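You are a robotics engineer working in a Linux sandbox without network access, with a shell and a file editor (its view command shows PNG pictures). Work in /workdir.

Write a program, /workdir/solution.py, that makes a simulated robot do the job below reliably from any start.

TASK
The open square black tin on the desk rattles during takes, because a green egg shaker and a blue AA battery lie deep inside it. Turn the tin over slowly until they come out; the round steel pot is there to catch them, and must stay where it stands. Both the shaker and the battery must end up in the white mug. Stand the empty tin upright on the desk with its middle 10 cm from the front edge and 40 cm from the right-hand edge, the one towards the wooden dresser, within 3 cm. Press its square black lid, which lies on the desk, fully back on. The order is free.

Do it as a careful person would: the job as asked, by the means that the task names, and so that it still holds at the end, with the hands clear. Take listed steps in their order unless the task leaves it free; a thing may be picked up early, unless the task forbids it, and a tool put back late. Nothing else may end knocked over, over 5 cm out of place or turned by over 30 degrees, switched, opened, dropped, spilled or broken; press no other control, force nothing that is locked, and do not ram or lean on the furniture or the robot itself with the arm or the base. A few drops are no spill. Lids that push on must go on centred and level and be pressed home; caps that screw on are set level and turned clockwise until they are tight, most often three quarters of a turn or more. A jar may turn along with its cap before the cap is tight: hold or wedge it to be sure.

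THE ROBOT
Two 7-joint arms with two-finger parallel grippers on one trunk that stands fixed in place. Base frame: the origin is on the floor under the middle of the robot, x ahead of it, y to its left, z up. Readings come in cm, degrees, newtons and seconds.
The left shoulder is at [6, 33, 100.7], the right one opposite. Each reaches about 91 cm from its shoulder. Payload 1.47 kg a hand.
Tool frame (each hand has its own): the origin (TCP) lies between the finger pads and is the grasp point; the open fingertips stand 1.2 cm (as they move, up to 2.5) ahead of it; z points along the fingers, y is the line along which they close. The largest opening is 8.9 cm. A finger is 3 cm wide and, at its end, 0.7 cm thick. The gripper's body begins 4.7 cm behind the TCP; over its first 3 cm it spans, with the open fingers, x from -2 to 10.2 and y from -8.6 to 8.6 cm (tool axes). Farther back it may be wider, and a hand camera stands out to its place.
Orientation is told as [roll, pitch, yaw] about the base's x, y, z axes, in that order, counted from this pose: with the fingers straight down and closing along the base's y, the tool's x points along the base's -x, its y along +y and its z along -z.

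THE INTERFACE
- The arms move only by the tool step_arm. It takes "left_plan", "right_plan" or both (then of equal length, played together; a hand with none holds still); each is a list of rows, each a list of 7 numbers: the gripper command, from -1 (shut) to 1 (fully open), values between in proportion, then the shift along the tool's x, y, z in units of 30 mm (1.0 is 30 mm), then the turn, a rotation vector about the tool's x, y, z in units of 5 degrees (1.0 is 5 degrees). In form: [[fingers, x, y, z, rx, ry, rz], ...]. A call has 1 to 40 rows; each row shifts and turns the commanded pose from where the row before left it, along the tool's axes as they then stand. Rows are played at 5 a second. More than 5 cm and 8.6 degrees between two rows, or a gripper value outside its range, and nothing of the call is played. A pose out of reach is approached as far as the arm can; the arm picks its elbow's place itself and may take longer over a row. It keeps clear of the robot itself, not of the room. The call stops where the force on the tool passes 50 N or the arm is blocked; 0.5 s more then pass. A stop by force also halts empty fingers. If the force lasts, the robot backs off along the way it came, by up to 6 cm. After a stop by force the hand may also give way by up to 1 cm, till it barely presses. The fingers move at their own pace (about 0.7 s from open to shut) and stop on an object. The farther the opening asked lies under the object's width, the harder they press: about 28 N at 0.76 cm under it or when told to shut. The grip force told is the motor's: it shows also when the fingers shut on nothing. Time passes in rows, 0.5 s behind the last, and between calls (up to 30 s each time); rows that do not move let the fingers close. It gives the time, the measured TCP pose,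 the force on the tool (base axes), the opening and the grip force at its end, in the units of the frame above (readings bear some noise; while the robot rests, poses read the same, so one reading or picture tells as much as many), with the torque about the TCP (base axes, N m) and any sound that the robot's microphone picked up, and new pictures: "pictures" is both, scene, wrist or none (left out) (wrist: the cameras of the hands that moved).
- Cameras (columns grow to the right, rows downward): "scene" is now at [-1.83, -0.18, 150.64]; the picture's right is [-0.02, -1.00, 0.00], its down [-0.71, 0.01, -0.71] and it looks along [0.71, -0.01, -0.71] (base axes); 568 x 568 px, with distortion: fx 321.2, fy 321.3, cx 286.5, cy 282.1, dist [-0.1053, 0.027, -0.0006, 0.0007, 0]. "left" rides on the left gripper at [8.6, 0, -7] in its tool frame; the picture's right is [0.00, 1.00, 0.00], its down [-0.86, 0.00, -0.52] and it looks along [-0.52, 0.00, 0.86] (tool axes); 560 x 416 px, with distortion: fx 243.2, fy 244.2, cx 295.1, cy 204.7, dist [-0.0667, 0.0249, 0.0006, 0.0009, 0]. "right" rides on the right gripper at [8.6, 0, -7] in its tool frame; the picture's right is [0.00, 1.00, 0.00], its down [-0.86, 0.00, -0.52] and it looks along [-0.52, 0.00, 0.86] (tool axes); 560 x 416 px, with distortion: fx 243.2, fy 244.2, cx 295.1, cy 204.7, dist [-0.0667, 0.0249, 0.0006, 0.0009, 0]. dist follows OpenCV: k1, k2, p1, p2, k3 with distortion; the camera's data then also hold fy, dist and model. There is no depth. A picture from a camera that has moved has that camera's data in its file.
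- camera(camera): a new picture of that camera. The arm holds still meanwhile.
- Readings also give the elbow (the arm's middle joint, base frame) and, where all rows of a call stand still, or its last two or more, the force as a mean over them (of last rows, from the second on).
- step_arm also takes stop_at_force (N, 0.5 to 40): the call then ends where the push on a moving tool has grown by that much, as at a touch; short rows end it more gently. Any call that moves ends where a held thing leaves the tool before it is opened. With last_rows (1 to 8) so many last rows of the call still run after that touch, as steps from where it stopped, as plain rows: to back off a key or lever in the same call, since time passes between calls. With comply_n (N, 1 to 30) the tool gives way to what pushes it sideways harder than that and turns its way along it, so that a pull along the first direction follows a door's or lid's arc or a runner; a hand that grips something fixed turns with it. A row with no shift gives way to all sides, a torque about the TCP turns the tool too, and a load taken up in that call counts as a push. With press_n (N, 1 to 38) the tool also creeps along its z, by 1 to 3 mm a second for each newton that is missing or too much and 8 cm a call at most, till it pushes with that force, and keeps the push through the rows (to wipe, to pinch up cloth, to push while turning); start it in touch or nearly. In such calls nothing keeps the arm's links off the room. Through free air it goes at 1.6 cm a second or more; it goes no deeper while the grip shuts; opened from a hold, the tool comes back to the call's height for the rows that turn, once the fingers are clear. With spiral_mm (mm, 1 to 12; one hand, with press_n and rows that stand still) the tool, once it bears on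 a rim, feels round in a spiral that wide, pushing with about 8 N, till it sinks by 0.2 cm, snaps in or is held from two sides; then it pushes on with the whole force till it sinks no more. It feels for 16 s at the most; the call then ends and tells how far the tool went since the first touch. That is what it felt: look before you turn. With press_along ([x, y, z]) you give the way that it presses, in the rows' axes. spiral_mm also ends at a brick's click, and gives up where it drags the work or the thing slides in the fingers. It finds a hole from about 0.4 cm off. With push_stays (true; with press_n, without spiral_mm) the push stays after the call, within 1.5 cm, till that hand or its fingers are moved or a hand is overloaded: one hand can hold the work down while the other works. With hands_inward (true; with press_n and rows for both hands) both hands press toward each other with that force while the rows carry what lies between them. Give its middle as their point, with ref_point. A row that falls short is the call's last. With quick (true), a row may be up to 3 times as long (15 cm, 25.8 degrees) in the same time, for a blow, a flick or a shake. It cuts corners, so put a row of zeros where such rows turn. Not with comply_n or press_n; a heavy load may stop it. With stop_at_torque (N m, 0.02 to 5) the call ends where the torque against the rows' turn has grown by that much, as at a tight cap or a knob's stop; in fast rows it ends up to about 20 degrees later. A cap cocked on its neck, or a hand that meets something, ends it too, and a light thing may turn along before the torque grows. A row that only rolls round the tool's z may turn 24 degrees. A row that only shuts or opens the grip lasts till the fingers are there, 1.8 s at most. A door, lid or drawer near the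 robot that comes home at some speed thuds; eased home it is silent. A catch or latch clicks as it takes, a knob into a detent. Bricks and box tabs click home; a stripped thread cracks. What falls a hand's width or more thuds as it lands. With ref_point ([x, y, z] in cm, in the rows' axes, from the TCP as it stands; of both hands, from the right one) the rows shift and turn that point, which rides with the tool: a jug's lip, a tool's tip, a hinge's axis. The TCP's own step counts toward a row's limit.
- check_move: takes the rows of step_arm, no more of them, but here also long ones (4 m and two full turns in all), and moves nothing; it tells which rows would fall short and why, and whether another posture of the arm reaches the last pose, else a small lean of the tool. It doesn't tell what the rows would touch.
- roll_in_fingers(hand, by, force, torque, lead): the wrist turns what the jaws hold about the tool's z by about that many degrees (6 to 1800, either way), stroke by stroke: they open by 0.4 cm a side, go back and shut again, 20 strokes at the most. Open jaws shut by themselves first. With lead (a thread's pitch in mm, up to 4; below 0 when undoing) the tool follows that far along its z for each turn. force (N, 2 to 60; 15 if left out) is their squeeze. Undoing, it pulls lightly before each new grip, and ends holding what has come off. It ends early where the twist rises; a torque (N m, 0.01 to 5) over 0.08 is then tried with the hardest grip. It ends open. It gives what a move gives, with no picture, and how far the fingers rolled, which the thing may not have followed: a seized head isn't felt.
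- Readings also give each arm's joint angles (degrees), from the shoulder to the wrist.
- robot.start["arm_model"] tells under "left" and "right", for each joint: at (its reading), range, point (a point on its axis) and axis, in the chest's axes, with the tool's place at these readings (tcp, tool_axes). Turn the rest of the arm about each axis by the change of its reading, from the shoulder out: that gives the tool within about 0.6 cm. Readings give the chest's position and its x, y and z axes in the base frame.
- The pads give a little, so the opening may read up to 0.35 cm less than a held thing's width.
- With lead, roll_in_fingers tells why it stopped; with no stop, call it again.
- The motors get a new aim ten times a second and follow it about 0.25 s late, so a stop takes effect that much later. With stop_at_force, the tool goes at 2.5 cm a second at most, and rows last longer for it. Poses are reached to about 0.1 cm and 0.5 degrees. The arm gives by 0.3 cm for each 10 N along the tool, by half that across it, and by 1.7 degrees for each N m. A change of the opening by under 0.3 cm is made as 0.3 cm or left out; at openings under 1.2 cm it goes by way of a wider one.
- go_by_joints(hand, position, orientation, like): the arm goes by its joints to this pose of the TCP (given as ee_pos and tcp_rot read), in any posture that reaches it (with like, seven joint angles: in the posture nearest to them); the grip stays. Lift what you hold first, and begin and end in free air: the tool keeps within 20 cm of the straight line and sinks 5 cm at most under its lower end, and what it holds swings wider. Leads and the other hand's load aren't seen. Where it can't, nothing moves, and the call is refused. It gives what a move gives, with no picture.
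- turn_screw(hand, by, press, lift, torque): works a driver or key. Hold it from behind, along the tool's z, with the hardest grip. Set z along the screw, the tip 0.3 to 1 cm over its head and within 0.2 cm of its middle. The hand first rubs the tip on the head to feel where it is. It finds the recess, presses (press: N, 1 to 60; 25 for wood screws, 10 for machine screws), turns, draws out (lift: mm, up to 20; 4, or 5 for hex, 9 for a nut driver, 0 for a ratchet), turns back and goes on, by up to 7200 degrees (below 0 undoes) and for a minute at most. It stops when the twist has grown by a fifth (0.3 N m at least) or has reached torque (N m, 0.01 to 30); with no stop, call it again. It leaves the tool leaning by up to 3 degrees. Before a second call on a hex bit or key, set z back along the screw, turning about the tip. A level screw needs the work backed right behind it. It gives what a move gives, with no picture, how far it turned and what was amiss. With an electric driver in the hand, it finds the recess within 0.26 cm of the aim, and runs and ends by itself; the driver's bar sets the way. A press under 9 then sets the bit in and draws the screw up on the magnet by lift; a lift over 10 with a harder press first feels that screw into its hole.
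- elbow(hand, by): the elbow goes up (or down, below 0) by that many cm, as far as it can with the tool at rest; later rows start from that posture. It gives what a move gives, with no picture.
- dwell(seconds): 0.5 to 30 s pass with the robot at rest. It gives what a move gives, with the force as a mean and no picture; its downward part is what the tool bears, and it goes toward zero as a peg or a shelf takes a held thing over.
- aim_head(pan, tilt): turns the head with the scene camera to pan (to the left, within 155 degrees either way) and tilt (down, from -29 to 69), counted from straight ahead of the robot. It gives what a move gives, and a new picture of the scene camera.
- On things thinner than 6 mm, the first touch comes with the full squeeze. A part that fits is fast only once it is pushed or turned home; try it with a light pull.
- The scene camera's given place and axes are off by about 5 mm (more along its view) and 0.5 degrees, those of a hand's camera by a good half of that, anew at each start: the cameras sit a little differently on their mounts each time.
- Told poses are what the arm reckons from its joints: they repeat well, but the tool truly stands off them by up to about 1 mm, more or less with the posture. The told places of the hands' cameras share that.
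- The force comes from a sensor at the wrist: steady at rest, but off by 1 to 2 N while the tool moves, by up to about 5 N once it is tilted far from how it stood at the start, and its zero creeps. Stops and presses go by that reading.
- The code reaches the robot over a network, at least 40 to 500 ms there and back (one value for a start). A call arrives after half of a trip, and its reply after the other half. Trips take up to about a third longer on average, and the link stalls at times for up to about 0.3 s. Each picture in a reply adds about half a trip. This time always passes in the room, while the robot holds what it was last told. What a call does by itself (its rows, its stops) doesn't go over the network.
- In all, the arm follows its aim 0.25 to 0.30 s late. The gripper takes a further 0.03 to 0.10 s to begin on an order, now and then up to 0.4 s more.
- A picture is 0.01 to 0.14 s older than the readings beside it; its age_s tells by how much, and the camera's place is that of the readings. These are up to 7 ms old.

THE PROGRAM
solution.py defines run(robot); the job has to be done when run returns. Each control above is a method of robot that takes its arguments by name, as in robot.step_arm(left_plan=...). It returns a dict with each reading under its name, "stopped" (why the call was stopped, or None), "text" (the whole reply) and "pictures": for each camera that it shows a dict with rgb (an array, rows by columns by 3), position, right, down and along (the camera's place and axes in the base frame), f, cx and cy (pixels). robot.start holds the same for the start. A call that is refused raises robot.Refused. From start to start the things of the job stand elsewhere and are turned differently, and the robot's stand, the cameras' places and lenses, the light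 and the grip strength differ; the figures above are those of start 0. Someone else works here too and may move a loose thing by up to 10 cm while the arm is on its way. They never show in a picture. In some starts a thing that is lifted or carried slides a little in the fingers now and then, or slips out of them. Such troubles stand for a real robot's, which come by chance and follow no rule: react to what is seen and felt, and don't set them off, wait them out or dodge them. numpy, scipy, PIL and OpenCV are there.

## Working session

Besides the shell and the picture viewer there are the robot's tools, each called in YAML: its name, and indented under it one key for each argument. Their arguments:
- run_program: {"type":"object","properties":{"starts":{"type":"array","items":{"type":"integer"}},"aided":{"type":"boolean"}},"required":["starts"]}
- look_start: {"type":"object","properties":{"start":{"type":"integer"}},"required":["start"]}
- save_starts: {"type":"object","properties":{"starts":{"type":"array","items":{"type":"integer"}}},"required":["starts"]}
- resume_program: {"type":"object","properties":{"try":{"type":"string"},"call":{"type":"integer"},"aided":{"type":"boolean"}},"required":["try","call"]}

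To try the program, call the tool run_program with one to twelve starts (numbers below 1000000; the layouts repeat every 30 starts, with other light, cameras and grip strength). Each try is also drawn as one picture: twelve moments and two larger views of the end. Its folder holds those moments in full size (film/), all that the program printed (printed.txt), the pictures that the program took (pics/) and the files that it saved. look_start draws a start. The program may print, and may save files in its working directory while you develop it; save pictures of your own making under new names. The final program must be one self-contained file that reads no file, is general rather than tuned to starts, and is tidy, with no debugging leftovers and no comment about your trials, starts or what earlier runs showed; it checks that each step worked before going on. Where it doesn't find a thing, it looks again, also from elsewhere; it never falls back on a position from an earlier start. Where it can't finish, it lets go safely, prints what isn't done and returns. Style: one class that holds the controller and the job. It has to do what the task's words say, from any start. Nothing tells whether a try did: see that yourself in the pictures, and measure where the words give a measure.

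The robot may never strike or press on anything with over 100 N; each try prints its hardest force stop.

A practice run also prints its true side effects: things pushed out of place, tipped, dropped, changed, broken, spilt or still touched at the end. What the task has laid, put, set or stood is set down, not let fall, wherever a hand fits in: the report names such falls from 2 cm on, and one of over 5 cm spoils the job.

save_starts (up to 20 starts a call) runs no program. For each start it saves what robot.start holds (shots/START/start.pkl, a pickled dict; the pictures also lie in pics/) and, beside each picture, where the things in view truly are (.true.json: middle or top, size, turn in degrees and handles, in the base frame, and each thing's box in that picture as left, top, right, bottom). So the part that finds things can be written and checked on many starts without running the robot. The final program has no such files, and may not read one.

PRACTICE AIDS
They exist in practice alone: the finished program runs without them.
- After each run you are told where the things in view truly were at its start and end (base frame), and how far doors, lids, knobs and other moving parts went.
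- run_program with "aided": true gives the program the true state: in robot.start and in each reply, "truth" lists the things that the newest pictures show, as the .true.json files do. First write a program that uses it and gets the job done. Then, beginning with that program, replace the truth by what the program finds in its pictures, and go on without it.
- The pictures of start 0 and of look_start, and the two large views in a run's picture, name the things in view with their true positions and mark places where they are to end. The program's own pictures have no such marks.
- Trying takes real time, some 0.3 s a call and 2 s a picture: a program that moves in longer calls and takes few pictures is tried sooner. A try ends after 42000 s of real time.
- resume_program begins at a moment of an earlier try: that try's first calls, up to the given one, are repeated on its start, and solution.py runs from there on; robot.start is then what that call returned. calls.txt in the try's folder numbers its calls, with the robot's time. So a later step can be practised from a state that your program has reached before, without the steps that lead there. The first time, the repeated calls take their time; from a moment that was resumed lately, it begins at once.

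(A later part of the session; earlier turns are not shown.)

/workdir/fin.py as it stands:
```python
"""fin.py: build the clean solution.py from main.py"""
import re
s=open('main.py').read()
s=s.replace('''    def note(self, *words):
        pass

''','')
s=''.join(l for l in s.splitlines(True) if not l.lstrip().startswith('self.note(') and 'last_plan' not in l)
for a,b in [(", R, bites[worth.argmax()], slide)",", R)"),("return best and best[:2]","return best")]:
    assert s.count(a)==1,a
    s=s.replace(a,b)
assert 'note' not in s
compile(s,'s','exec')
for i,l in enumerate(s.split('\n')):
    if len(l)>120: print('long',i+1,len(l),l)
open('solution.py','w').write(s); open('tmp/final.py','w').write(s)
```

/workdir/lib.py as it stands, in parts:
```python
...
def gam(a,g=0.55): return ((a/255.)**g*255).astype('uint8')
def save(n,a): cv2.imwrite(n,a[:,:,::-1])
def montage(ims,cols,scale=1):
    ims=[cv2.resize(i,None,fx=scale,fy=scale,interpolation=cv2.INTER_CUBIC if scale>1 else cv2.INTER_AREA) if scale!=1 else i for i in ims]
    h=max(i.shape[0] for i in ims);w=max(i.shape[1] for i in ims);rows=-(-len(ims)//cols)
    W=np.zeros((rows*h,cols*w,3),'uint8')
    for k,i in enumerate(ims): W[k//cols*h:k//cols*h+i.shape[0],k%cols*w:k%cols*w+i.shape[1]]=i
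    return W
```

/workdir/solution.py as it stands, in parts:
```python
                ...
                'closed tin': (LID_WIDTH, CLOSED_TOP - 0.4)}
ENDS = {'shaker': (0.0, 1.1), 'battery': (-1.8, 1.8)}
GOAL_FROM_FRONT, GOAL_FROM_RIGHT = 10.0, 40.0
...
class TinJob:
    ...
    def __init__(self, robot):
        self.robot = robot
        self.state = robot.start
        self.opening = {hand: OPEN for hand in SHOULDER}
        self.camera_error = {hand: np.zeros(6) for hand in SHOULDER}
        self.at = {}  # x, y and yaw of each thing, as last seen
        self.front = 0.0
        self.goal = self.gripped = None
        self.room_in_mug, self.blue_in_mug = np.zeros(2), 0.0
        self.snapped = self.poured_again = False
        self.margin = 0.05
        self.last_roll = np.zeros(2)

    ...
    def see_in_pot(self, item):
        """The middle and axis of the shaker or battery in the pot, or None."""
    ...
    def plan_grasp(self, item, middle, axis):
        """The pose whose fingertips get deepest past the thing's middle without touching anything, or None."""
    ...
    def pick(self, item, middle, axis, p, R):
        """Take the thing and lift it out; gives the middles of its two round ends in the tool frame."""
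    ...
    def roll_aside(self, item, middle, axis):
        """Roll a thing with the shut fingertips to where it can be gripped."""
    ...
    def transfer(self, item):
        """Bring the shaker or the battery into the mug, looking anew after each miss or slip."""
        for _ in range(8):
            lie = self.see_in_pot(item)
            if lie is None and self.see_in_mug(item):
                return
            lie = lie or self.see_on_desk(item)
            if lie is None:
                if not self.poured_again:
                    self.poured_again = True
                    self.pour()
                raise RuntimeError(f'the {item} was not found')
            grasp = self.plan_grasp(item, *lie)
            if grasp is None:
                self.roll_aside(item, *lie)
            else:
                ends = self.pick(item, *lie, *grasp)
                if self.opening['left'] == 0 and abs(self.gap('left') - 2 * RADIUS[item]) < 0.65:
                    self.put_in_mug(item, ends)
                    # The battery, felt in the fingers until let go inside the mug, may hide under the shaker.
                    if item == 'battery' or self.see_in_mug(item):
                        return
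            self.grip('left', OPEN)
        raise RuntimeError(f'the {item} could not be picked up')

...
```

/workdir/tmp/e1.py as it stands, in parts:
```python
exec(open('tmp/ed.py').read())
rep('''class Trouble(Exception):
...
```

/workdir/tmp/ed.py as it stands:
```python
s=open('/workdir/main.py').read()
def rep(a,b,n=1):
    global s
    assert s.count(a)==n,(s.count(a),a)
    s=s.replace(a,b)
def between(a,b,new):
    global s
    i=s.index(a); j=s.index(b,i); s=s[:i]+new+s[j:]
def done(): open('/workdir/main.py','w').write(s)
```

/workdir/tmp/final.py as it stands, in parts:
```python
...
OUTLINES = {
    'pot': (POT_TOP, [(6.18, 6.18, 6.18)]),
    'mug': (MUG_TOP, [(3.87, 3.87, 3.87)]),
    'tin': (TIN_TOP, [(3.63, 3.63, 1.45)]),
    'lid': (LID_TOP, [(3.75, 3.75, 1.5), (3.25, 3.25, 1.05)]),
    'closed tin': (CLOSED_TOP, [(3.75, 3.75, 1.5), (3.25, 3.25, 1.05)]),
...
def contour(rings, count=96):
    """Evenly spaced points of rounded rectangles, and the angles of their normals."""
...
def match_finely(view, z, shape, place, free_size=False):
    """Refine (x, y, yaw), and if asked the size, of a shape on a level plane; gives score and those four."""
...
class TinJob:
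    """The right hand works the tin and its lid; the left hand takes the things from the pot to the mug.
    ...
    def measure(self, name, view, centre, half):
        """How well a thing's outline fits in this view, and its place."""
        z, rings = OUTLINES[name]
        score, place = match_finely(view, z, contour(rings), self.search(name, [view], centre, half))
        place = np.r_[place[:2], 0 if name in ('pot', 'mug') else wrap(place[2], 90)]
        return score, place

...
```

```bash
cd /workdir; cat > tmp/e2.py <<'EOF'
exec(open('tmp/ed.py').read())
rep('''        for _ in range(8):
            lie = self.see_in_pot(item)''','''        self.margin, hindered = LEAST_MARGIN, False
        for _ in range(8):
            lie = self.see_in_pot(item)''')
rep('''            grasp = self.plan_grasp(item, *lie)
''','''            grasp = None if hindered else self.plan_grasp(item, *lie)
''')
rep('''            if grasp is None:
                self.roll_aside(item, *lie)
            else:
                ends = self.pick(item, *lie, *grasp)
''','''            if grasp is None:
                self.roll_aside(item, *lie)
                hindered = False
            else:
                ends = self.pick(item, *lie, *grasp)
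                # If the fingers are stopped even with more room to the wall, something else is in their way.
                hindered = self.opening['left'] > 0 and self.margin > 3 * LEAST_MARGIN
''')
rep('self.margin = 0.05','self.margin = LEAST_MARGIN')
rep('''ENDS = {''','''LEAST_MARGIN = 0.05
ENDS = {''')
done()
EOF
python tmp/e2.py; python fin.py; grep -n "margin" solution.py
```

```text
237:        self.margin = LEAST_MARGIN
704:                worth = np.where(room > self.margin, bites + 1.5 * np.minimum(room, 0.3) - cost, -np.inf)
716:            self.margin = min(self.margin + 0.07, 0.25)
817:        self.margin, hindered = LEAST_MARGIN, False
835:                hindered = self.opening['left'] > 0 and self.margin > 3 * LEAST_MARGIN
```

run_program:
  starts: [100,101,102,103,104,105,106,107,108,109]

```text
start 100: the program ran to its end; ended at 318 s after 169 calls; force stops 0; side effects: none; picture: runs/027_start100/film.png
truly, at the start (base frame, cm): tea tin middle [72.0, -7.0, 81.6], turned -90.0 degrees; cleaning tank middle [67.7, 11.6, 79.8], turned -65.0 degrees; desk top top [69.5, 13.5, 76.0], turned -90.0 degrees; mug middle [69.0, 30.2, 80.7], turned -90.0 degrees; acoustic guitar a string tuning peg middle [46.9, -34.9, 108.4], turned to 0.0 degrees (shut -720.0, open 720.0); acoustic guitar low e tuning peg middle [46.0, -34.4, 104.5], turned to 0.0 degrees (shut -720.0, open 720.0); acoustic guitar d string tuning peg middle [47.9, -35.3, 112.4], turned to 0.0 degrees (shut -720.0, open 720.0); acoustic guitar b string tuning peg middle [42.5, -45.4, 108.4], turned to -0.0 degrees (shut -720.0, open 720.0); acoustic guitar high e tuning peg middle [41.6, -44.9, 104.4], turned to -0.0 degrees (shut -720.0, open 720.0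); acoustic guitar g string tuning peg middle [43.5, -45.8, 112.3], turned to -0.0 degrees (shut -720.0, open 720.0)
truly, at the end (base frame, cm): tea tin middle [71.6, -3.0, 81.6], turned -89.0 degrees; cleaning tank middle [67.7, 11.7, 79.8], turned -65.0 degrees; desk top top [69.5, 13.5, 76.0], turned -90.0 degrees; egg shaker middle [69.6, 31.2, 78.6], turned 165.0 degrees; mug middle [68.8, 30.3, 80.7], turned -90.0 degrees; aa cell middle [67.7, 32.8, 77.4], turned 57.0 degrees; acoustic guitar low e tuning peg middle [46.0, -34.4, 104.5], turned to 0.0 degrees (shut -720.0, open 720.0); acoustic guitar a string tuning peg middle [46.9, -34.9, 108.4], turned to 0.0 degrees (shut -720.0, open 720.0); acoustic guitar d string tuning peg middle [47.9, -35.3, 112.4], turned to 0.0 degrees (shut -720.0, open 720.0); acoustic guitar high e tuning peg middle [41.6, -44.9, 104.4], turned to -0.0 degrees (shut -720.0, open 720.0); acoustic guitar b string tuning peg middle [42.5, -45.4, 108.4], turned to -0.0 degrees (shut -720.0, open 720.0); acoustic guitar g string tuning peg middle [43.5, -45.8, 112.3], turned to -0.0 degrees (shut -720.0, open 720.0); lid middle [71.6, -3.0, 86.7], turned -89.0 degrees
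truly, parts that move: acoustic guitar a string tuning peg turns from -720 (shut) to 720 (open) degrees: 0 at the start, 0 to 0 on the way, 0 at the end; acoustic guitar low e tuning peg turns from -720 (shut) to 720 (open) degrees: 0 at the start, 0 to 0 on the way, 0 at the end; acoustic guitar d string tuning peg turns from -720 (shut) to 720 (open) degrees: 0 at the start, 0 to 0 on the way, 0 at the end; acoustic guitar b string tuning peg turns from -720 (shut) to 720 (open) degrees: -0 at the start, -0 to -0 on the way, -0 at the end; acoustic guitar high e tuning peg turns from -720 (shut) to 720 (open) degrees: -0 at the start, -0 to -0 on the way, -0 at the end; acoustic guitar g string tuning peg turns from -720 (shut) to 720 (open) degrees: -0 at the start, -0 to -0 on the way, -0 at the end; fader controller new button slides from 0 (shut) to 2 (open) mm: -0 at the start, -0 to -0 on the way, -0 at the end; fader controller play button slides from 0 (shut) to 2 (open) mm: -0 at the start, -0 to -0 on the way, -0 at the end
Done.

start 101: the program ran to its end; ended at 373 s after 179 calls; force stops 0; side effects: none; picture: runs/027_start101/film.png
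truly, at the start (base frame, cm): tea tin middle [67.0, -12.0, 81.6], turned -90.0 degrees; cleaning tank middle [63.0, 13.3, 79.8], turned 28.0 degrees; desk top top [64.5, 8.5, 76.0], turned -90.0 degrees; mug middle [61.9, 41.0, 80.7], turned -72.0 degrees; acoustic guitar d string tuning peg middle [42.9, -40.3, 112.4], turned to 0.0 degrees (shut -720.0, open 720.0); acoustic guitar a string tuning peg middle [41.9, -39.9, 108.4], turned to 0.0 degrees (shut -720.0, open 720.0); acoustic guitar low e tuning peg middle [41.0, -39.4, 104.5], turned to 0.0 degrees (shut -720.0, open 720.0); acoustic guitar g string tuning peg middle [38.5, -50.8, 112.3], turned to -0.0 degrees (shut -720.0, open 720.0); acoustic guitar b string tuning peg middle [37.5, -50.3, 108.4], turned to -0.0 degrees (shut -720.0, open 720.0); acoustic guitar high e tuning peg middle [36.6, -49.9, 104.4], turned to -0.0 degrees (shut -720.0, open 720.0)
truly, at the end (base frame, cm): tea tin middle [66.2, -8.3, 81.6], turned -90.0 degrees; cleaning tank middle [62.8, 13.3, 79.8], turned 28.0 degrees; mug middle [61.6, 41.0, 80.7], turned -74.0 degrees; aa cell middle [63.6, 43.5, 79.2], turned 87.0 degrees; acoustic guitar low e tuning peg middle [41.0, -39.4, 104.5], turned to 0.0 degrees (shut -720.0, open 720.0); acoustic guitar a string tuning peg middle [41.9, -39.9, 108.4], turned to 0.0 degrees (shut -720.0, open 720.0); acoustic guitar d string tuning peg middle [42.9, -40.3, 112.4], turned to 0.0 degrees (shut -720.0, open 720.0); lid middle [66.2, -8.3, 86.7], turned -90.0 degrees; acoustic guitar high e tuning peg middle [36.6, -49.9, 104.4], turned to -0.0 degrees (shut -720.0, open 720.0); acoustic guitar b string tuning peg middle [37.5, -50.3, 108.4], turned to -0.0 degrees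 (shut -720.0, open 720.0); acoustic guitar g string tuning peg middle [38.5, -50.8, 112.3], turned to -0.0 degrees (shut -720.0, open 720.0)
truly, parts that move: acoustic guitar d string tuning peg turns from -720 (shut) to 720 (open) degrees: 0 at the start, 0 to 0 on the way, 0 at the end; acoustic guitar a string tuning peg turns from -720 (shut) to 720 (open) degrees: 0 at the start, 0 to 0 on the way, 0 at the end; acoustic guitar low e tuning peg turns from -720 (shut) to 720 (open) degrees: 0 at the start, 0 to 0 on the way, 0 at the end; acoustic guitar g string tuning peg turns from -720 (shut) to 720 (open) degrees: -0 at the start, -0 to -0 on the way, -0 at the end; acoustic guitar b string tuning peg turns from -720 (shut) to 720 (open) degrees: -0 at the start, -0 to -0 on the way, -0 at the end; acoustic guitar high e tuning peg turns from -720 (shut) to 720 (open) degrees: -0 at the start, -0 to -0 on the way, -0 at the end; fader controller new button slides from 0 (shut) to 2 (open) mm: -0 at the start, -0 to -0 on the way, -0 at the end; fader controller loop button slides from 0 (shut) to 2 (open) mm: -0 at the start, -0 to -0 on the way, -0 at the end
Done.

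start 102: the program ran to its end; ended at 370 s after 185 calls; force stops 0; side effects: none; picture: runs/027_start102/film.png
truly, at the start (base frame, cm): tea tin middle [72.0, -7.0, 81.6], turned -90.0 degrees; cleaning tank middle [65.9, 11.9, 79.8], turned 179.0 degrees; desk top top [69.5, 13.5, 76.0], turned -90.0 degrees; mug middle [65.9, 34.4, 80.7], turned -176.0 degrees; acoustic guitar d string tuning peg middle [47.9, -35.3, 112.4], turned to 0.0 degrees (shut -720.0, open 720.0); acoustic guitar a string tuning peg middle [46.9, -34.9, 108.4], turned to 0.0 degrees (shut -720.0, open 720.0); acoustic guitar low e tuning peg middle [46.0, -34.4, 104.5], turned to 0.0 degrees (shut -720.0, open 720.0); acoustic guitar g string tuning peg middle [43.5, -45.8, 112.3], turned to -0.0 degrees (shut -720.0, open 720.0); acoustic guitar b string tuning peg middle [42.5, -45.4, 108.4], turned to -0.0 degrees (shut -720.0, open 720.0); acoustic guitar high e tuning peg middle [41.6, -44.9, 104.4], turned to -0.0 degrees (shut -720.0, open 720.0)
truly, at the end (base frame, cm): tea tin middle [71.1, -3.0, 81.6], turned -90.0 degrees; cleaning tank middle [65.9, 12.0, 79.8], turned 179.0 degrees; desk top top [69.5, 13.5, 76.0], turned -90.0 degrees; mug middle [66.0, 34.3, 80.7], turned -175.0 degrees; aa cell middle [66.5, 36.7, 79.2], turned 13.0 degrees; acoustic guitar low e tuning peg middle [46.0, -34.4, 104.5], turned to 0.0 degrees (shut -720.0, open 720.0); acoustic guitar a string tuning peg middle [46.9, -34.9, 108.4], turned to 0.0 degrees (shut -720.0, open 720.0); acoustic guitar d string tuning peg middle [47.9, -35.3, 112.4], turned to 0.0 degrees (shut -720.0, open 720.0); acoustic guitar high e tuning peg middle [41.6, -44.9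, 104.4], turned to -0.0 degrees (shut -720.0, open 720.0); acoustic guitar b string tuning peg middle [42.5, -45.4, 108.4], turned to -0.0 degrees (shut -720.0, open 720.0); acoustic guitar g string tuning peg middle [43.5, -45.8, 112.3], turned to -0.0 degrees (shut -720.0, open 720.0); lid middle [71.1, -3.0, 86.7], turned -90.0 degrees
truly, parts that move: acoustic guitar d string tuning peg turns from -720 (shut) to 720 (open) degrees: 0 at the start, 0 to 0 on the way, 0 at the end; acoustic guitar a string tuning peg turns from -720 (shut) to 720 (open) degrees: 0 at the start, 0 to 0 on the way, 0 at the end; acoustic guitar low e tuning peg turns from -720 (shut) to 720 (open) degrees: 0 at the start, 0 to 0 on the way, 0 at the end; acoustic guitar g string tuning peg turns from -720 (shut) to 720 (open) degrees: -0 at the start, -0 to -0 on the way, -0 at the end; acoustic guitar b string tuning peg turns from -720 (shut) to 720 (open) degrees: -0 at the start, -0 to -0 on the way, -0 at the end; acoustic guitar high e tuning peg turns from -720 (shut) to 720 (open) degrees: -0 at the start, -0 to -0 on the way, -0 at the end; fader controller new button slides from 0 (shut) to 2 (open) mm: -0 at the start, -0 to -0 on the way, -0 at the end; fader controller play button slides from 0 (shut) to 2 (open) mm: -0 at the start, -0 to -0 on the way, -0 at the end
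Done.

start 103: the program ran to its end; ended at 344 s after 165 calls; force stops 0; side effects: none; picture: runs/027_start103/film.png
truly, at the start (base frame, cm): tea tin middle [67.0, -12.0, 81.6], turned -90.0 degrees; cleaning tank middle [63.6, 8.4, 79.8], turned 167.0 degrees; desk top top [64.5, 8.5, 76.0], turned -90.0 degrees; mug middle [61.0, 36.9, 80.7], turned 158.0 degrees; acoustic guitar a string tuning peg middle [41.9, -39.9, 108.4], turned to 0.0 degrees (shut -720.0, open 720.0); acoustic guitar low e tuning peg middle [41.0, -39.4, 104.5], turned to 0.0 degrees (shut -720.0, open 720.0); acoustic guitar d string tuning peg middle [42.9, -40.3, 112.4], turned to 0.0 degrees (shut -720.0, open 720.0); acoustic guitar b string tuning peg middle [37.5, -50.3, 108.4], turned to -0.0 degrees (shut -720.0, open 720.0); acoustic guitar high e tuning peg middle [36.6, -49.9, 104.4], turned to -0.0 degrees (shut -720.0, open 720.0); acoustic guitar g string tuning peg middle [38.5, -50.8, 112.3], turned to -0.0 degrees (shut -720.0, open 720.0)
truly, at the end (base frame, cm): tea tin middle [66.2, -8.2, 81.6], turned -89.0 degrees; cleaning tank middle [63.6, 8.4, 79.8], turned 167.0 degrees; mug middle [61.2, 36.8, 80.7], turned 160.0 degrees; aa cell middle [63.9, 34.9, 78.2], turned 39.0 degrees; acoustic guitar low e tuning peg middle [41.0, -39.4, 104.5], turned to 0.0 degrees (shut -720.0, open 720.0); acoustic guitar a string tuning peg middle [41.9, -39.9, 108.4], turned to 0.0 degrees (shut -720.0, open 720.0); acoustic guitar d string tuning peg middle [42.9, -40.3, 112.4], turned to 0.0 degrees (shut -720.0, open 720.0); lid middle [66.2, -8.2, 86.7], turned -90.0 degrees; acoustic guitar high e tuning peg middle [36.6, -49.9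, 104.4], turned to -0.0 degrees (shut -720.0, open 720.0); acoustic guitar b string tuning peg middle [37.5, -50.3, 108.4], turned to -0.0 degrees (shut -720.0, open 720.0); acoustic guitar g string tuning peg middle [38.5, -50.8, 112.3], turned to -0.0 degrees (shut -720.0, open 720.0); fader controller play button middle [81.1, -9.0, 79.8], slid to -0.0 (shut 0.0, open 0.2); fader controller record button middle [82.2, -12.1, 79.9], slid to -0.0 (shut 0.0, open 0.2)
truly, parts that move: acoustic guitar a string tuning peg turns from -720 (shut) to 720 (open) degrees: 0 at the start, 0 to 0 on the way, 0 at the end; acoustic guitar low e tuning peg turns from -720 (shut) to 720 (open) degrees: 0 at the start, 0 to 0 on the way, 0 at the end; acoustic guitar d string tuning peg turns from -720 (shut) to 720 (open) degrees: 0 at the start, 0 to 0 on the way, 0 at the end; acoustic guitar b string tuning peg turns from -720 (shut) to 720 (open) degrees: -0 at the start, -0 to -0 on the way, -0 at the end; acoustic guitar high e tuning peg turns from -720 (shut) to 720 (open) degrees: -0 at the start, -0 to -0 on the way, -0 at the end; acoustic guitar g string tuning peg turns from -720 (shut) to 720 (open) degrees: -0 at the start, -0 to -0 on the way, -0 at the end; fader controller new button slides from 0 (shut) to 2 (open) mm: -0 at the start, -0 to -0 on the way, -0 at the end; fader controller loop button slides from 0 (shut) to 2 (open) mm: -0 at the start, -0 to -0 on the way, -0 at the end
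Done.

start 104: the program ran to its end; ended at 366 s after 266 calls; force stops 0; side effects: none; picture: runs/027_start104/film.png
truly, at the start (base frame, cm): tea tin middle [72.0, -7.0, 81.6], turned -90.0 degrees; cleaning tank middle [70.8, 11.4, 79.8], turned 90.0 degrees; mug middle [66.4, 37.7, 80.7], turned -122.0 degrees; acoustic guitar d string tuning peg middle [47.9, -35.3, 112.4], turned to 0.0 degrees (shut -720.0, open 720.0); acoustic guitar a string tuning peg middle [46.9, -34.9, 108.4], turned to 0.0 degrees (shut -720.0, open 720.0); acoustic guitar low e tuning peg middle [46.0, -34.4, 104.5], turned to 0.0 degrees (shut -720.0, open 720.0); acoustic guitar g string tuning peg middle [43.5, -45.8, 112.3], turned to -0.0 degrees (shut -720.0, open 720.0); acoustic guitar b string tuning peg middle [42.5, -45.4, 108.4], turned to -0.0 degrees (shut -720.0, open 720.0); acoustic guitar high e tuning peg middle [41.6, -44.9, 104.4], turned to -0.0 degrees (shut -720.0, open 720.0)
truly, at the end (base frame, cm): tea tin middle [72.0, -7.0, 81.6], turned -90.0 degrees; cleaning tank middle [70.8, 11.4, 79.8], turned 90.0 degrees; desk top top [69.5, 13.5, 76.0], turned -90.0 degrees; mug middle [66.4, 37.7, 80.7], turned -122.0 degrees; lid middle [73.0, -19.0, 76.9], turned -90.0 degrees
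truly, parts that move: acoustic guitar d string tuning peg turns from -720 (shut) to 720 (open) degrees: 0 at the start, 0 to 0 on the way, 0 at the end; acoustic guitar a string tuning peg turns from -720 (shut) to 720 (open) degrees: 0 at the start, 0 to 0 on the way, 0 at the end; acoustic guitar low e tuning peg turns from -720 (shut) to 720 (open) degrees: 0 at the start, 0 to 0 on the way, 0 at the end; acoustic guitar g string tuning peg turns from -720 (shut) to 720 (open) degrees: -0 at the start, -0 to -0 on the way, -0 at the end; acoustic guitar b string tuning peg turns from -720 (shut) to 720 (open) degrees: -0 at the start, -0 to -0 on the way, -0 at the end; acoustic guitar high e tuning peg turns from -720 (shut) to 720 (open) degrees: -0 at the start, -0 to -0 on the way, -0 at the end; fader controller new button slides from 0 (shut) to 2 (open) mm: -0 at the start, -0 to -0 on the way, -0 at the end; fader controller play button slides from 0 (shut) to 2 (open) mm: -0 at the start, -0 to -0 on the way, -0 at the end
Trouble: the tin was not found.
Trouble: the tin was not found.
Trouble: the tin was not found.
Trouble: the tin was not found.
Trouble: the tin was not found.
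Trouble: the tin was not found.
Not done: find the things; empty the tin into the pot; put the shaker in the mug; put the battery in the mug; put the lid on the tin; press the lid home; stand the tin in its place.

start 105: the program ran to its end; ended at 513 s after 261 calls; force stops 0; side effects: none; picture: runs/027_start105/film.png
truly, at the start (base frame, cm): tea tin middle [67.0, -7.0, 81.6], turned -90.0 degrees; cleaning tank middle [63.6, 14.7, 79.8], turned 171.0 degrees; desk top top [64.5, 13.5, 76.0], turned -90.0 degrees; mug middle [59.7, 40.4, 80.7], turned -81.0 degrees; acoustic guitar a string tuning peg middle [41.9, -34.9, 108.4], turned to 0.0 degrees (shut -720.0, open 720.0); acoustic guitar d string tuning peg middle [42.9, -35.3, 112.4], turned to 0.0 degrees (shut -720.0, open 720.0); acoustic guitar low e tuning peg middle [41.0, -34.4, 104.5], turned to 0.0 degrees (shut -720.0, open 720.0); acoustic guitar b string tuning peg middle [37.5, -45.3, 108.4], turned to -0.0 degrees (shut -720.0, open 720.0); acoustic guitar g string tuning peg middle [38.5, -45.8, 112.3], turned to -0.0 degrees (shut -720.0, open 720.0); acoustic guitar high e tuning peg middle [36.6, -44.9, 104.4], turned to -0.0 degrees (shut -720.0, open 720.0)
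truly, at the end (base frame, cm): tea tin middle [66.2, -3.0, 81.6], turned -90.0 degrees; cleaning tank middle [63.6, 14.8, 79.8], turned 171.0 degrees; egg shaker middle [59.7, 43.3, 78.6], turned -175.0 degrees; mug middle [59.7, 40.4, 80.7], turned -81.0 degrees; aa cell middle [58.5, 41.0, 77.4], turned 142.0 degrees; acoustic guitar low e tuning peg middle [41.0, -34.4, 104.5], turned to 0.0 degrees (shut -720.0, open 720.0); acoustic guitar a string tuning peg middle [41.9, -34.9, 108.4], turned to 0.0 degrees (shut -720.0, open 720.0); acoustic guitar d string tuning peg middle [42.9, -35.3, 112.4], turned to 0.0 degrees (shut -720.0, open 720.0); lid middle [66.2, -3.0, 86.7], turned -90.0 degrees; acoustic guitar high e tuning peg middle [36.6, -44.9, 104.4], turned to -0.0 degrees (shut -720.0, open 720.0); acoustic guitar b string tuning peg middle [37.5, -45.3, 108.4], turned to -0.0 degrees (shut -720.0, open 720.0); acoustic guitar g string tuning peg middle [38.5, -45.8, 112.3], turned to -0.0 degrees (shut -720.0, open 720.0); fader controller play button middle [81.1, -4.0, 79.8], slid to -0.0 (shut 0.0, open 0.2); fader controller record button middle [82.2, -7.1, 79.9], slid to -0.0 (shut 0.0, open 0.2)
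truly, parts that move: acoustic guitar a string tuning peg turns from -720 (shut) to 720 (open) degrees: 0 at the start, 0 to 0 on the way, 0 at the end; acoustic guitar d string tuning peg turns from -720 (shut) to 720 (open) degrees: 0 at the start, 0 to 0 on the way, 0 at the end; acoustic guitar low e tuning peg turns from -720 (shut) to 720 (open) degrees: 0 at the start, 0 to 0 on the way, 0 at the end; acoustic guitar b string tuning peg turns from -720 (shut) to 720 (open) degrees: -0 at the start, -0 to -0 on the way, -0 at the end; acoustic guitar g string tuning peg turns from -720 (shut) to 720 (open) degrees: -0 at the start, -0 to -0 on the way, -0 at the end; acoustic guitar high e tuning peg turns from -720 (shut) to 720 (open) degrees: -0 at the start, -0 to -0 on the way, -0 at the end; fader controller new button slides from 0 (shut) to 2 (open) mm: -0 at the start, -0 to -0 on the way, -0 at the end; keys fader slides from 0 (shut) to 100 (open) mm: 50 at the start, 50 to 50 on the way, 50 at the end
Done.

start 106: the program ran to its end; ended at 338 s after 181 calls; force stops 0; side effects: none; picture: runs/027_start106/film.png
truly, at the start (base frame, cm): tea tin middle [67.0, -17.0, 81.6], turned -90.0 degrees; cleaning tank middle [63.9, 1.2, 79.8], turned -158.0 degrees; desk top top [64.5, 3.5, 76.0], turned -90.0 degrees; mug middle [61.9, 36.6, 80.7], turned 94.0 degrees; acoustic guitar a string tuning peg middle [41.9, -44.9, 108.4], turned to 0.0 degrees (shut -720.0, open 720.0); acoustic guitar low e tuning peg middle [41.0, -44.4, 104.5], turned to 0.0 degrees (shut -720.0, open 720.0); acoustic guitar d string tuning peg middle [42.9, -45.3, 112.4], turned to 0.0 degrees (shut -720.0, open 720.0); acoustic guitar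 b string tuning peg middle [37.5, -55.3, 108.4], turned to -0.0 degrees (shut -720.0, open 720.0); acoustic guitar high e tuning peg middle [36.6, -54.9, 104.4], turned to -0.0 degrees (shut -720.0, open 720.0); acoustic guitar g string tuning peg middle [38.5, -55.8, 112.3], turned to -0.0 degrees (shut -720.0, open 720.0)
truly, at the end (base frame, cm): tea tin middle [66.2, -12.9, 81.6], turned -90.0 degrees; cleaning tank middle [63.9, 1.3, 79.8], turned -158.0 degrees; mug middle [61.9, 36.6, 80.7], turned 94.0 degrees; aa cell middle [63.5, 34.5, 77.4], turned 79.0 degrees; acoustic guitar low e tuning peg middle [41.0, -44.4, 104.5], turned to 0.0 degrees (shut -720.0, open 720.0); acoustic guitar a string tuning peg middle [41.9, -44.9, 108.4], turned to 0.0 degrees (shut -720.0, open 720.0); acoustic guitar d string tuning peg middle [42.9, -45.3, 112.4], turned to 0.0 degrees (shut -720.0, open 720.0); lid middle [66.2, -12.9, 86.7], turned -90.0 degrees; acoustic guitar high e tuning peg middle [36.6, -54.9, 104.4], turned to -0.0 degrees (shut -720.0, open 720.0); acoustic guitar b string tuning peg middle [37.5, -55.3, 108.4], turned to -0.0 degrees (shut -720.0, open 720.0); acoustic guitar g string tuning peg middle [38.5, -55.8, 112.3], turned to -0.0 degrees (shut -720.0, open 720.0); fader controller play button middle [81.1, -14.0, 79.8], slid to -0.0 (shut 0.0, open 0.2)
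truly, parts that move: acoustic guitar a string tuning peg turns from -720 (shut) to 720 (open) degrees: 0 at the start, 0 to 0 on the way, 0 at the end; acoustic guitar low e tuning peg turns from -720 (shut) to 720 (open) degrees: 0 at the start, 0 to 0 on the way, 0 at the end; acoustic guitar d string tuning peg turns from -720 (shut) to 720 (open) degrees: 0 at the start, 0 to 0 on the way, 0 at the end; acoustic guitar b string tuning peg turns from -720 (shut) to 720 (open) degrees: -0 at the start, -0 to -0 on the way, -0 at the end; acoustic guitar high e tuning peg turns from -720 (shut) to 720 (open) degrees: -0 at the start, -0 to -0 on the way, -0 at the end; acoustic guitar g string tuning peg turns from -720 (shut) to 720 (open) degrees: -0 at the start, -0 to -0 on the way, -0 at the end; fader controller new button slides from 0 (shut) to 2 (open) mm: -0 at the start, -0 to -0 on the way, -0 at the end; fader controller loop button slides from 0 (shut) to 2 (open) mm: -0 at the start, -0 to -0 on the way, -0 at the end
Done.

start 107: the program ran to its end; ended at 325 s after 165 calls; force stops 0; side effects: none; picture: runs/027_start107/film.png
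truly, at the start (base frame, cm): tea tin middle [67.0, -17.0, 81.6], turned -90.0 degrees; cleaning tank middle [62.0, 2.6, 79.8], turned 164.0 degrees; desk top top [64.5, 3.5, 76.0], turned -90.0 degrees; mug middle [60.4, 20.5, 80.7], turned 79.0 degrees; acoustic guitar a string tuning peg middle [41.9, -44.9, 108.4], turned to 0.0 degrees (shut -720.0, open 720.0); acoustic guitar d string tuning peg middle [42.9, -45.3, 112.4], turned to 0.0 degrees (shut -720.0, open 720.0); acoustic guitar low e tuning peg middle [41.0, -44.4, 104.5], turned to 0.0 degrees (shut -720.0, open 720.0); acoustic guitar b string tuning peg middle [37.5, -55.3, 108.4], turned to -0.0 degrees (shut -720.0, open 720.0); acoustic guitar g string tuning peg middle [38.5, -55.8, 112.3], turned to -0.0 degrees (shut -720.0, open 720.0); acoustic guitar high e tuning peg middle [36.6, -54.9, 104.4], turned to -0.0 degrees (shut -720.0, open 720.0)
truly, at the end (base frame, cm): tea tin middle [66.3, -13.1, 81.6], turned -90.0 degrees; cleaning tank middle [62.0, 2.6, 79.8], turned 164.0 degrees; desk top top [64.5, 3.5, 76.0], turned -90.0 degrees; egg shaker middle [58.9, 18.9, 78.8], turned -28.0 degrees; mug middle [60.4, 20.5, 80.7], turned 79.0 degrees; aa cell middle [61.9, 19.2, 78.7], turned 100.0 degrees; acoustic guitar low e tuning peg middle [41.0, -44.4, 104.5], turned to 0.0 degrees (shut -720.0, open 720.0); acoustic guitar a string tuning peg middle [41.9, -44.9, 108.4], turned to 0.0 degrees (shut -720.0, open 720.0); acoustic guitar d string tuning peg middle [42.9, -45.3, 112.4], turned to 0.0 degrees (shut -720.0, open 720.0); lid middle [66.3, -13.1, 86.7], turned -90.0 degrees; acoustic guitar high e tuning peg middle [36.6, -54.9, 104.4], turned to -0.0 degrees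 (shut -720.0, open 720.0); acoustic guitar b string tuning peg middle [37.5, -55.3, 108.4], turned to -0.0 degrees (shut -720.0, open 720.0); acoustic guitar g string tuning peg middle [38.5, -55.8, 112.3], turned to -0.0 degrees (shut -720.0, open 720.0)
truly, parts that move: acoustic guitar a string tuning peg turns from -720 (shut) to 720 (open) degrees: 0 at the start, 0 to 0 on the way, 0 at the end; acoustic guitar d string tuning peg turns from -720 (shut) to 720 (open) degrees: 0 at the start, 0 to 0 on the way, 0 at the end; acoustic guitar low e tuning peg turns from -720 (shut) to 720 (open) degrees: 0 at the start, 0 to 0 on the way, 0 at the end; acoustic guitar b string tuning peg turns from -720 (shut) to 720 (open) degrees: -0 at the start, -0 to -0 on the way, -0 at the end; acoustic guitar g string tuning peg turns from -720 (shut) to 720 (open) degrees: -0 at the start, -0 to -0 on the way, -0 at the end; acoustic guitar high e tuning peg turns from -720 (shut) to 720 (open) degrees: -0 at the start, -0 to -0 on the way, -0 at the end; fader controller new button slides from 0 (shut) to 2 (open) mm: -0 at the start, -0 to -0 on the way, -0 at the end; fader controller loop button slides from 0 (shut) to 2 (open) mm: -0 at the start, -0 to -0 on the way, -0 at the end
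Done.

start 108: the program ran to its end; ended at 395 s after 214 calls; force stops 0; side effects: none; picture: runs/027_start108/film.png
truly, at the start (base frame, cm): tea tin middle [72.0, -12.0, 81.6], turned -90.0 degrees; cleaning tank middle [69.5, 7.7, 79.8], turned 151.0 degrees; mug middle [69.0, 25.2, 80.7], turned -90.0 degrees; acoustic guitar a string tuning peg middle [46.9, -39.9, 108.4], turned to 0.0 degrees (shut -720.0, open 720.0); acoustic guitar low e tuning peg middle [46.0, -39.4, 104.5], turned to 0.0 degrees (shut -720.0, open 720.0); acoustic guitar d string tuning peg middle [47.9, -40.3, 112.4], turned to 0.0 degrees (shut -720.0, open 720.0); acoustic guitar b string tuning peg middle [42.5, -50.4, 108.4], turned to -0.0 degrees (shut -720.0, open 720.0); acoustic guitar high e tuning peg middle [41.6, -49.9, 104.4], turned to -0.0 degrees (shut -720.0, open 720.0); acoustic guitar g string tuning peg middle [43.5, -50.8, 112.3], turned to -0.0 degrees (shut -720.0, open 720.0)
truly, at the end (base frame, cm): tea tin middle [71.4, -8.1, 81.6], turned -89.0 degrees; cleaning tank middle [69.5, 7.7, 79.8], turned 151.0 degrees; mug middle [68.8, 25.4, 80.7], turned -92.0 degrees; aa cell middle [68.4, 25.7, 79.6], turned -16.0 degrees; acoustic guitar low e tuning peg middle [46.0, -39.4, 104.5], turned to 0.0 degrees (shut -720.0, open 720.0); acoustic guitar a string tuning peg middle [46.9, -39.9, 108.4], turned to 0.0 degrees (shut -720.0, open 720.0); acoustic guitar d string tuning peg middle [47.9, -40.3, 112.4], turned to 0.0 degrees (shut -720.0, open 720.0); acoustic guitar high e tuning peg middle [41.6, -49.9, 104.4], turned to -0.0 degrees (shut -720.0, open 720.0); acoustic guitar b string tuning peg middle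 [42.5, -50.4, 108.4], turned to -0.0 degrees (shut -720.0, open 720.0); acoustic guitar g string tuning peg middle [43.5, -50.8, 112.3], turned to -0.0 degrees (shut -720.0, open 720.0); lid middle [71.4, -8.1, 86.7], turned -89.0 degrees
truly, parts that move: acoustic guitar a string tuning peg turns from -720 (shut) to 720 (open) degrees: 0 at the start, 0 to 0 on the way, 0 at the end; acoustic guitar low e tuning peg turns from -720 (shut) to 720 (open) degrees: 0 at the start, 0 to 0 on the way, 0 at the end; acoustic guitar d string tuning peg turns from -720 (shut) to 720 (open) degrees: 0 at the start, 0 to 0 on the way, 0 at the end; acoustic guitar b string tuning peg turns from -720 (shut) to 720 (open) degrees: -0 at the start, -0 to -0 on the way, -0 at the end; acoustic guitar high e tuning peg turns from -720 (shut) to 720 (open) degrees: -0 at the start, -0 to -0 on the way, -0 at the end; acoustic guitar g string tuning peg turns from -720 (shut) to 720 (open) degrees: -0 at the start, -0 to -0 on the way, -0 at the end; fader controller play button slides from 0 (shut) to 2 (open) mm: -0 at the start, -0 to -0 on the way, -0 at the end; fader controller record button slides from 0 (shut) to 2 (open) mm: -0 at the start, -0 to -0 on the way, -0 at the end
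Done.

start 109: the program ran to its end; ended at 483 s after 221 calls; force stops 0; side effects: none; picture: runs/027_start109/film.png
truly, at the start (base frame, cm): tea tin middle [62.0, -12.0, 81.6], turned -90.0 degrees; cleaning tank middle [55.9, 2.7, 79.8], turned -89.0 degrees; desk top top [59.5, 8.5, 76.0], turned -90.0 degrees; mug middle [56.2, 25.4, 80.7], turned 103.0 degrees; acoustic guitar d string tuning peg middle [37.9, -40.3, 112.4], turned to 0.0 degrees (shut -720.0, open 720.0); acoustic guitar a string tuning peg middle [36.9, -39.9, 108.4], turned to 0.0 degrees (shut -720.0, open 720.0); acoustic guitar low e tuning peg middle [36.0, -39.4, 104.5], turned to 0.0 degrees (shut -720.0, open 720.0); acoustic guitar g string tuning peg middle [33.5, -50.8, 112.3], turned to -0.0 degrees (shut -720.0, open 720.0); acoustic guitar b string tuning peg middle [32.5, -50.3, 108.4], turned to -0.0 degrees (shut -720.0, open 720.0); acoustic guitar high e tuning peg middle [31.6, -49.9, 104.4], turned to -0.0 degrees (shut -720.0, open 720.0)
truly, at the end (base frame, cm): tea tin middle [61.0, -8.7, 81.6], turned -90.0 degrees; cleaning tank middle [55.5, 2.4, 79.8], turned -88.0 degrees; desk top top [59.5, 8.5, 76.0], turned -90.0 degrees; mug middle [56.2, 25.5, 80.7], turned 104.0 degrees; aa cell middle [55.7, 23.6, 81.4], turned 30.0 degrees; acoustic guitar low e tuning peg middle [36.0, -39.4, 104.5], turned to 0.0 degrees (shut -720.0, open 720.0); acoustic guitar a string tuning peg middle [36.9, -39.9, 108.4], turned to 0.0 degrees (shut -720.0, open 720.0); acoustic guitar d string tuning peg middle [37.9, -40.3, 112.4], turned to 0.0 degrees (shut -720.0, open 720.0); lid middle [61.0, -8.7, 86.7], turned -89.0 degrees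; acoustic guitar high e tuning peg middle [31.6, -49.9, 104.4], turned to -0.0 degrees (shut -720.0, open 720.0); acoustic guitar b string tuning peg middle [32.5, -50.3, 108.4], turned to -0.0 degrees (shut -720.0, open 720.0); acoustic guitar g string tuning peg middle [33.5, -50.8, 112.3], turned to -0.0 degrees (shut -720.0, open 720.0); fader controller play button middle [76.1, -8.9, 79.8], slid to -0.0 (shut 0.0, open 0.2); fader controller record button middle [77.2, -12.1, 79.9], slid to -0.0 (shut 0.0, open 0.2); fader controller rewind button middle [76.8, -5.6, 79.9], slid to -0.0 (shut 0.0, open 0.2); fader controller marker button middle [80.8, -11.2, 80.3], slid to -0.0 (shut 0.0, open 0.2)
truly, parts that move: acoustic guitar d string tuning peg turns from -720 (shut) to 720 (open) degrees: 0 at the start, 0 to 0 on the way, 0 at the end; acoustic guitar a string tuning peg turns from -720 (shut) to 720 (open) degrees: 0 at the start, 0 to 0 on the way, 0 at the end; acoustic guitar low e tuning peg turns from -720 (shut) to 720 (open) degrees: 0 at the start, 0 to 0 on the way, 0 at the end; acoustic guitar g string tuning peg turns from -720 (shut) to 720 (open) degrees: -0 at the start, -0 to -0 on the way, -0 at the end; acoustic guitar b string tuning peg turns from -720 (shut) to 720 (open) degrees: -0 at the start, -0 to -0 on the way, -0 at the end; acoustic guitar high e tuning peg turns from -720 (shut) to 720 (open) degrees: -0 at the start, -0 to -0 on the way, -0 at the end; fader controller new button slides from 0 (shut) to 2 (open) mm: -0 at the start, -0 to -0 on the way, -0 at the end; fader controller loop button slides from 0 (shut) to 2 (open) mm: -0 at the start, -0 to -0 on the way, -0 at the end
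Done.
```

```bash
cd /workdir; ls runs/027_start104 runs/027_start104/pics | head -60; cat runs/027_start104/pics/$(ls runs/027_start104/pics | grep json | sed -n 8p) | head -30; sed -n 1,45p runs/027_start104/calls.txt | cut -c1-170; cat tmp/v3.py
```

```text
runs/027_start104:
calls.txt
film
film.png
pics
printed.txt
solution.py

runs/027_start104/pics:
000_left.json
000_left.png
000_right.json
000_right.png
000_scene.json
000_scene.png
007_left.json
007_left.png
008_right.json
008_right.png
011_left.json
011_left.png
013_left.json
013_left.png
016_left.json
016_left.png
018_left.json
018_left.png
022_right.json
022_right.png
024_right.json
024_right.png
027_right.json
027_right.png
029_right.json
029_right.png
031_right.json
031_right.png
034_right.json
034_right.png
036_right.json
036_right.png
038_right.json
038_right.png
041_right.json
041_right.png
045_right.json
045_right.png
059_left.json
059_left.png
060_right.json
060_right.png
062_left.json
062_left.png
065_left.json
065_left.png
068_left.json
068_left.png
070_left.json
070_left.png
074_right.json
{"position": [69.5, 16.33, 101.63], "right": [0.9913, -0.0844, 0.1003], "down": [-0.1252, -0.8359, 0.5345], "along": [0.0387, -0.5425, -0.8392], "f": 243.2, "cx": 295.1, "cy": 204.7, "fy": 244.2, "dist": [-0.0667, 0.0249, 0.0006, 0.0009, 0], "model": "radial", "age_s": 0.041}1 6.6 s step_arm
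2 13.1 s step_arm
3 14.6 s go_by_joints
4 15.4 s step_arm
5 15.5 s camera
6 15.6 s camera
7 19.5 s step_arm
8 19.5 s camera
9 23.2 s step_arm
10 23.3 s camera
11 29.8 s step_arm
12 29.9 s camera
13 33.6 s step_arm
14 33.6 s camera
15 36.1 s step_arm
16 38.7 s step_arm
17 38.7 s camera
18 40.3 s step_arm
19 40.3 s camera
20 41.9 s step_arm
21 41.9 s camera
22 44.0 s step_arm
23 44.0 s camera
24 46.0 s step_arm
25 46.0 s camera
26 47.7 s step_arm
27 47.8 s camera
28 49.5 s step_arm
29 49.6 s camera
30 51.9 s step_arm
31 52.0 s camera
32 54.1 s step_arm
33 54.1 s camera
34 56.3 s step_arm
35 57.5 s elbow
36 58.4 s step_arm
37 58.4 s camera
38 59.4 s step_arm
39 60.2 s step_arm
40 61.5 s step_arm
41 62.3 s step_arm
42 63.1 s step_arm
43 65.9 s step_arm
44 68.3 s step_arm
45 70.1 s step_arm
import sys; sys.path.insert(0,'/workdir')
from lib import *
ims=[]
for spec in sys.argv[1:]:
  r,ns=spec.split(':'); ns=[int(n) for n in ns.split(',')]
  for d in pickle.load(open(f'runs/{r}/data.pkl','rb')):
    if d['n'] in ns:
      for v in d['views']:
        im=gam(v['rgb'],0.65).copy(); cv2.putText(im,f"{r} {d['tag']} {d['n']}",(5,20),0,0.6,(255,255,0),2); ims.append(im)
save('tmp/a.png',montage(ims,min(len(ims),3 if len(ims)<10 else 4),1 if len(ims)<10 else .8))
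```

```bash
cd /workdir; cat > tmp/v4.py <<'EOF'
import sys,glob; sys.path.insert(0,'/workdir')
from lib import *
from PIL import Image
ims=[]
for spec in sys.argv[1:]:
  r,ns=spec.split(':')
  for n in ns.split(','):
    for f in sorted(glob.glob(f'runs/{r}/pics/{int(n):03d}_[lr]*.png')):
        im=gam(np.array(Image.open(f).convert('RGB')),0.65).copy(); cv2.putText(im,f"{r[4:]} {f.split('/')[-1][:-4]}",(5,20),0,0.6,(255,255,0),2); ims.append(im)
save('tmp/a.png',montage(ims,min(len(ims),3 if len(ims)<10 else 4),1 if len(ims)<7 else .8))
EOF
python tmp/v4.py 027_start104:7,8,22,24,27,29,34,36,38
```

```text
(no output)
```

View /workdir/tmp/a.png

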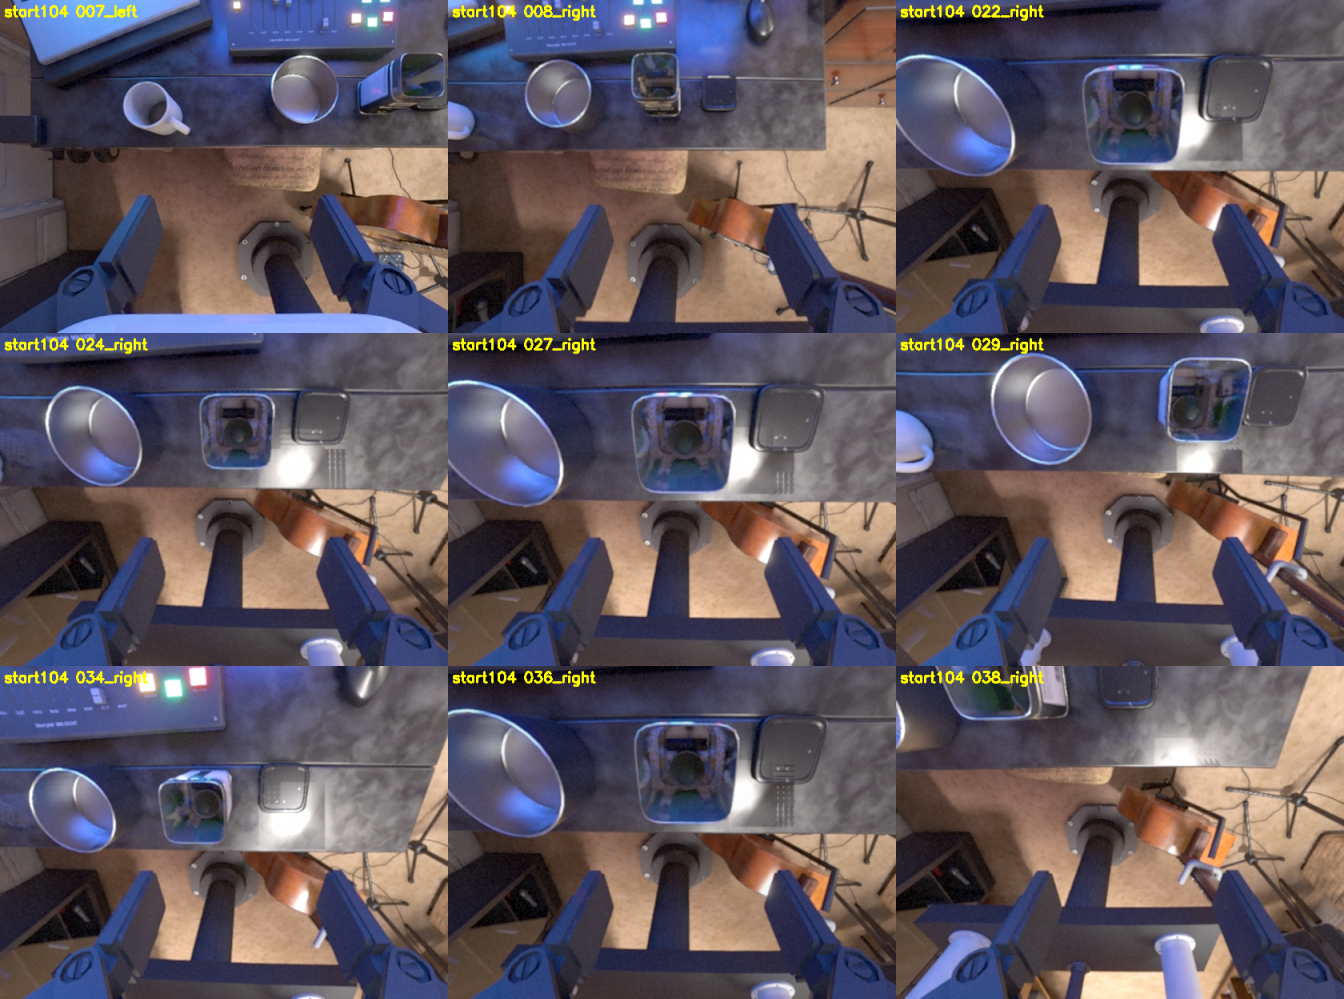

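```bash
cd /workdir; cat > tmp/s1.py <<'EOF'
import sys,glob,json; sys.path.insert(0,'/workdir')
import numpy as np, main as M
from PIL import Image
np.set_printoptions(precision=2,suppress=True,linewidth=200)
def load(f):
    v=json.load(open(f[:-4]+'.json')); v={k:(np.array(x) if isinstance(x,list) else x) for k,x in v.items()}
    v['rgb']=np.array(Image.open(f).convert('RGB')); return v
class Rb: start={}
if __name__=='__main__':
  job=M.TinJob(Rb)
  for n in (22,24,27,29,31,34,36,74):
    v=load(f'runs/027_start104/pics/{n:03d}_right.png')
    sc,pl=job.measure('tin',v,np.array([72,-7.]),12)
    z,r=M.OUTLINES['tin']
    s2,p2=M.match_finely(v,z,M.contour(r),pl,True)
    sl,pll=job.measure('lid',v,np.array([73,-19.]),4)
    print(n,round(sc,2),pl,'free',round(s2,2),p2,'lid',round(sl,2),pll)
EOF
python tmp/s1.py
```

```text
22 0.51 [71.84 -7.53  0.6 ] free 0.74 [71.89 -7.33  0.95  1.05] lid 0.49 [ 73.21 -19.73  -0.6 ]
24 0.68 [72.02 -7.33  0.74] free 0.77 [72.05 -7.24  0.91  1.04] lid 0.53 [ 72.9  -19.67   0.16]
27 0.45 [71.92 -7.5   1.08] free 0.76 [71.97 -7.27  0.36  1.06] lid 0.5 [ 73.21 -19.69  -0.01]
29 0.73 [72.17 -7.63  0.  ] free 0.79 [72.18 -7.62 -0.02  1.03] lid 0.48 [ 72.94 -19.78   0.51]
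31 0.46 [71.92 -7.51  1.02] free 0.74 [71.95 -7.3   0.98  1.06] lid 0.48 [ 73.14 -19.73   0.63]
34 0.7 [71.77 -7.11  0.  ] free 0.71 [71.65 -6.99  0.01  1.04] lid 0.58 [ 73.17 -19.57  -0.55]
36 0.46 [71.98 -7.56  0.8 ] free 0.77 [71.99 -7.32  0.2   1.06] lid 0.48 [ 73.31 -19.74   0.04]
74 0.5 [71.86 -7.52  1.14] free 0.76 [71.91 -7.31  0.96  1.06] lid 0.49 [ 73.18 -19.69  -0.15]
```

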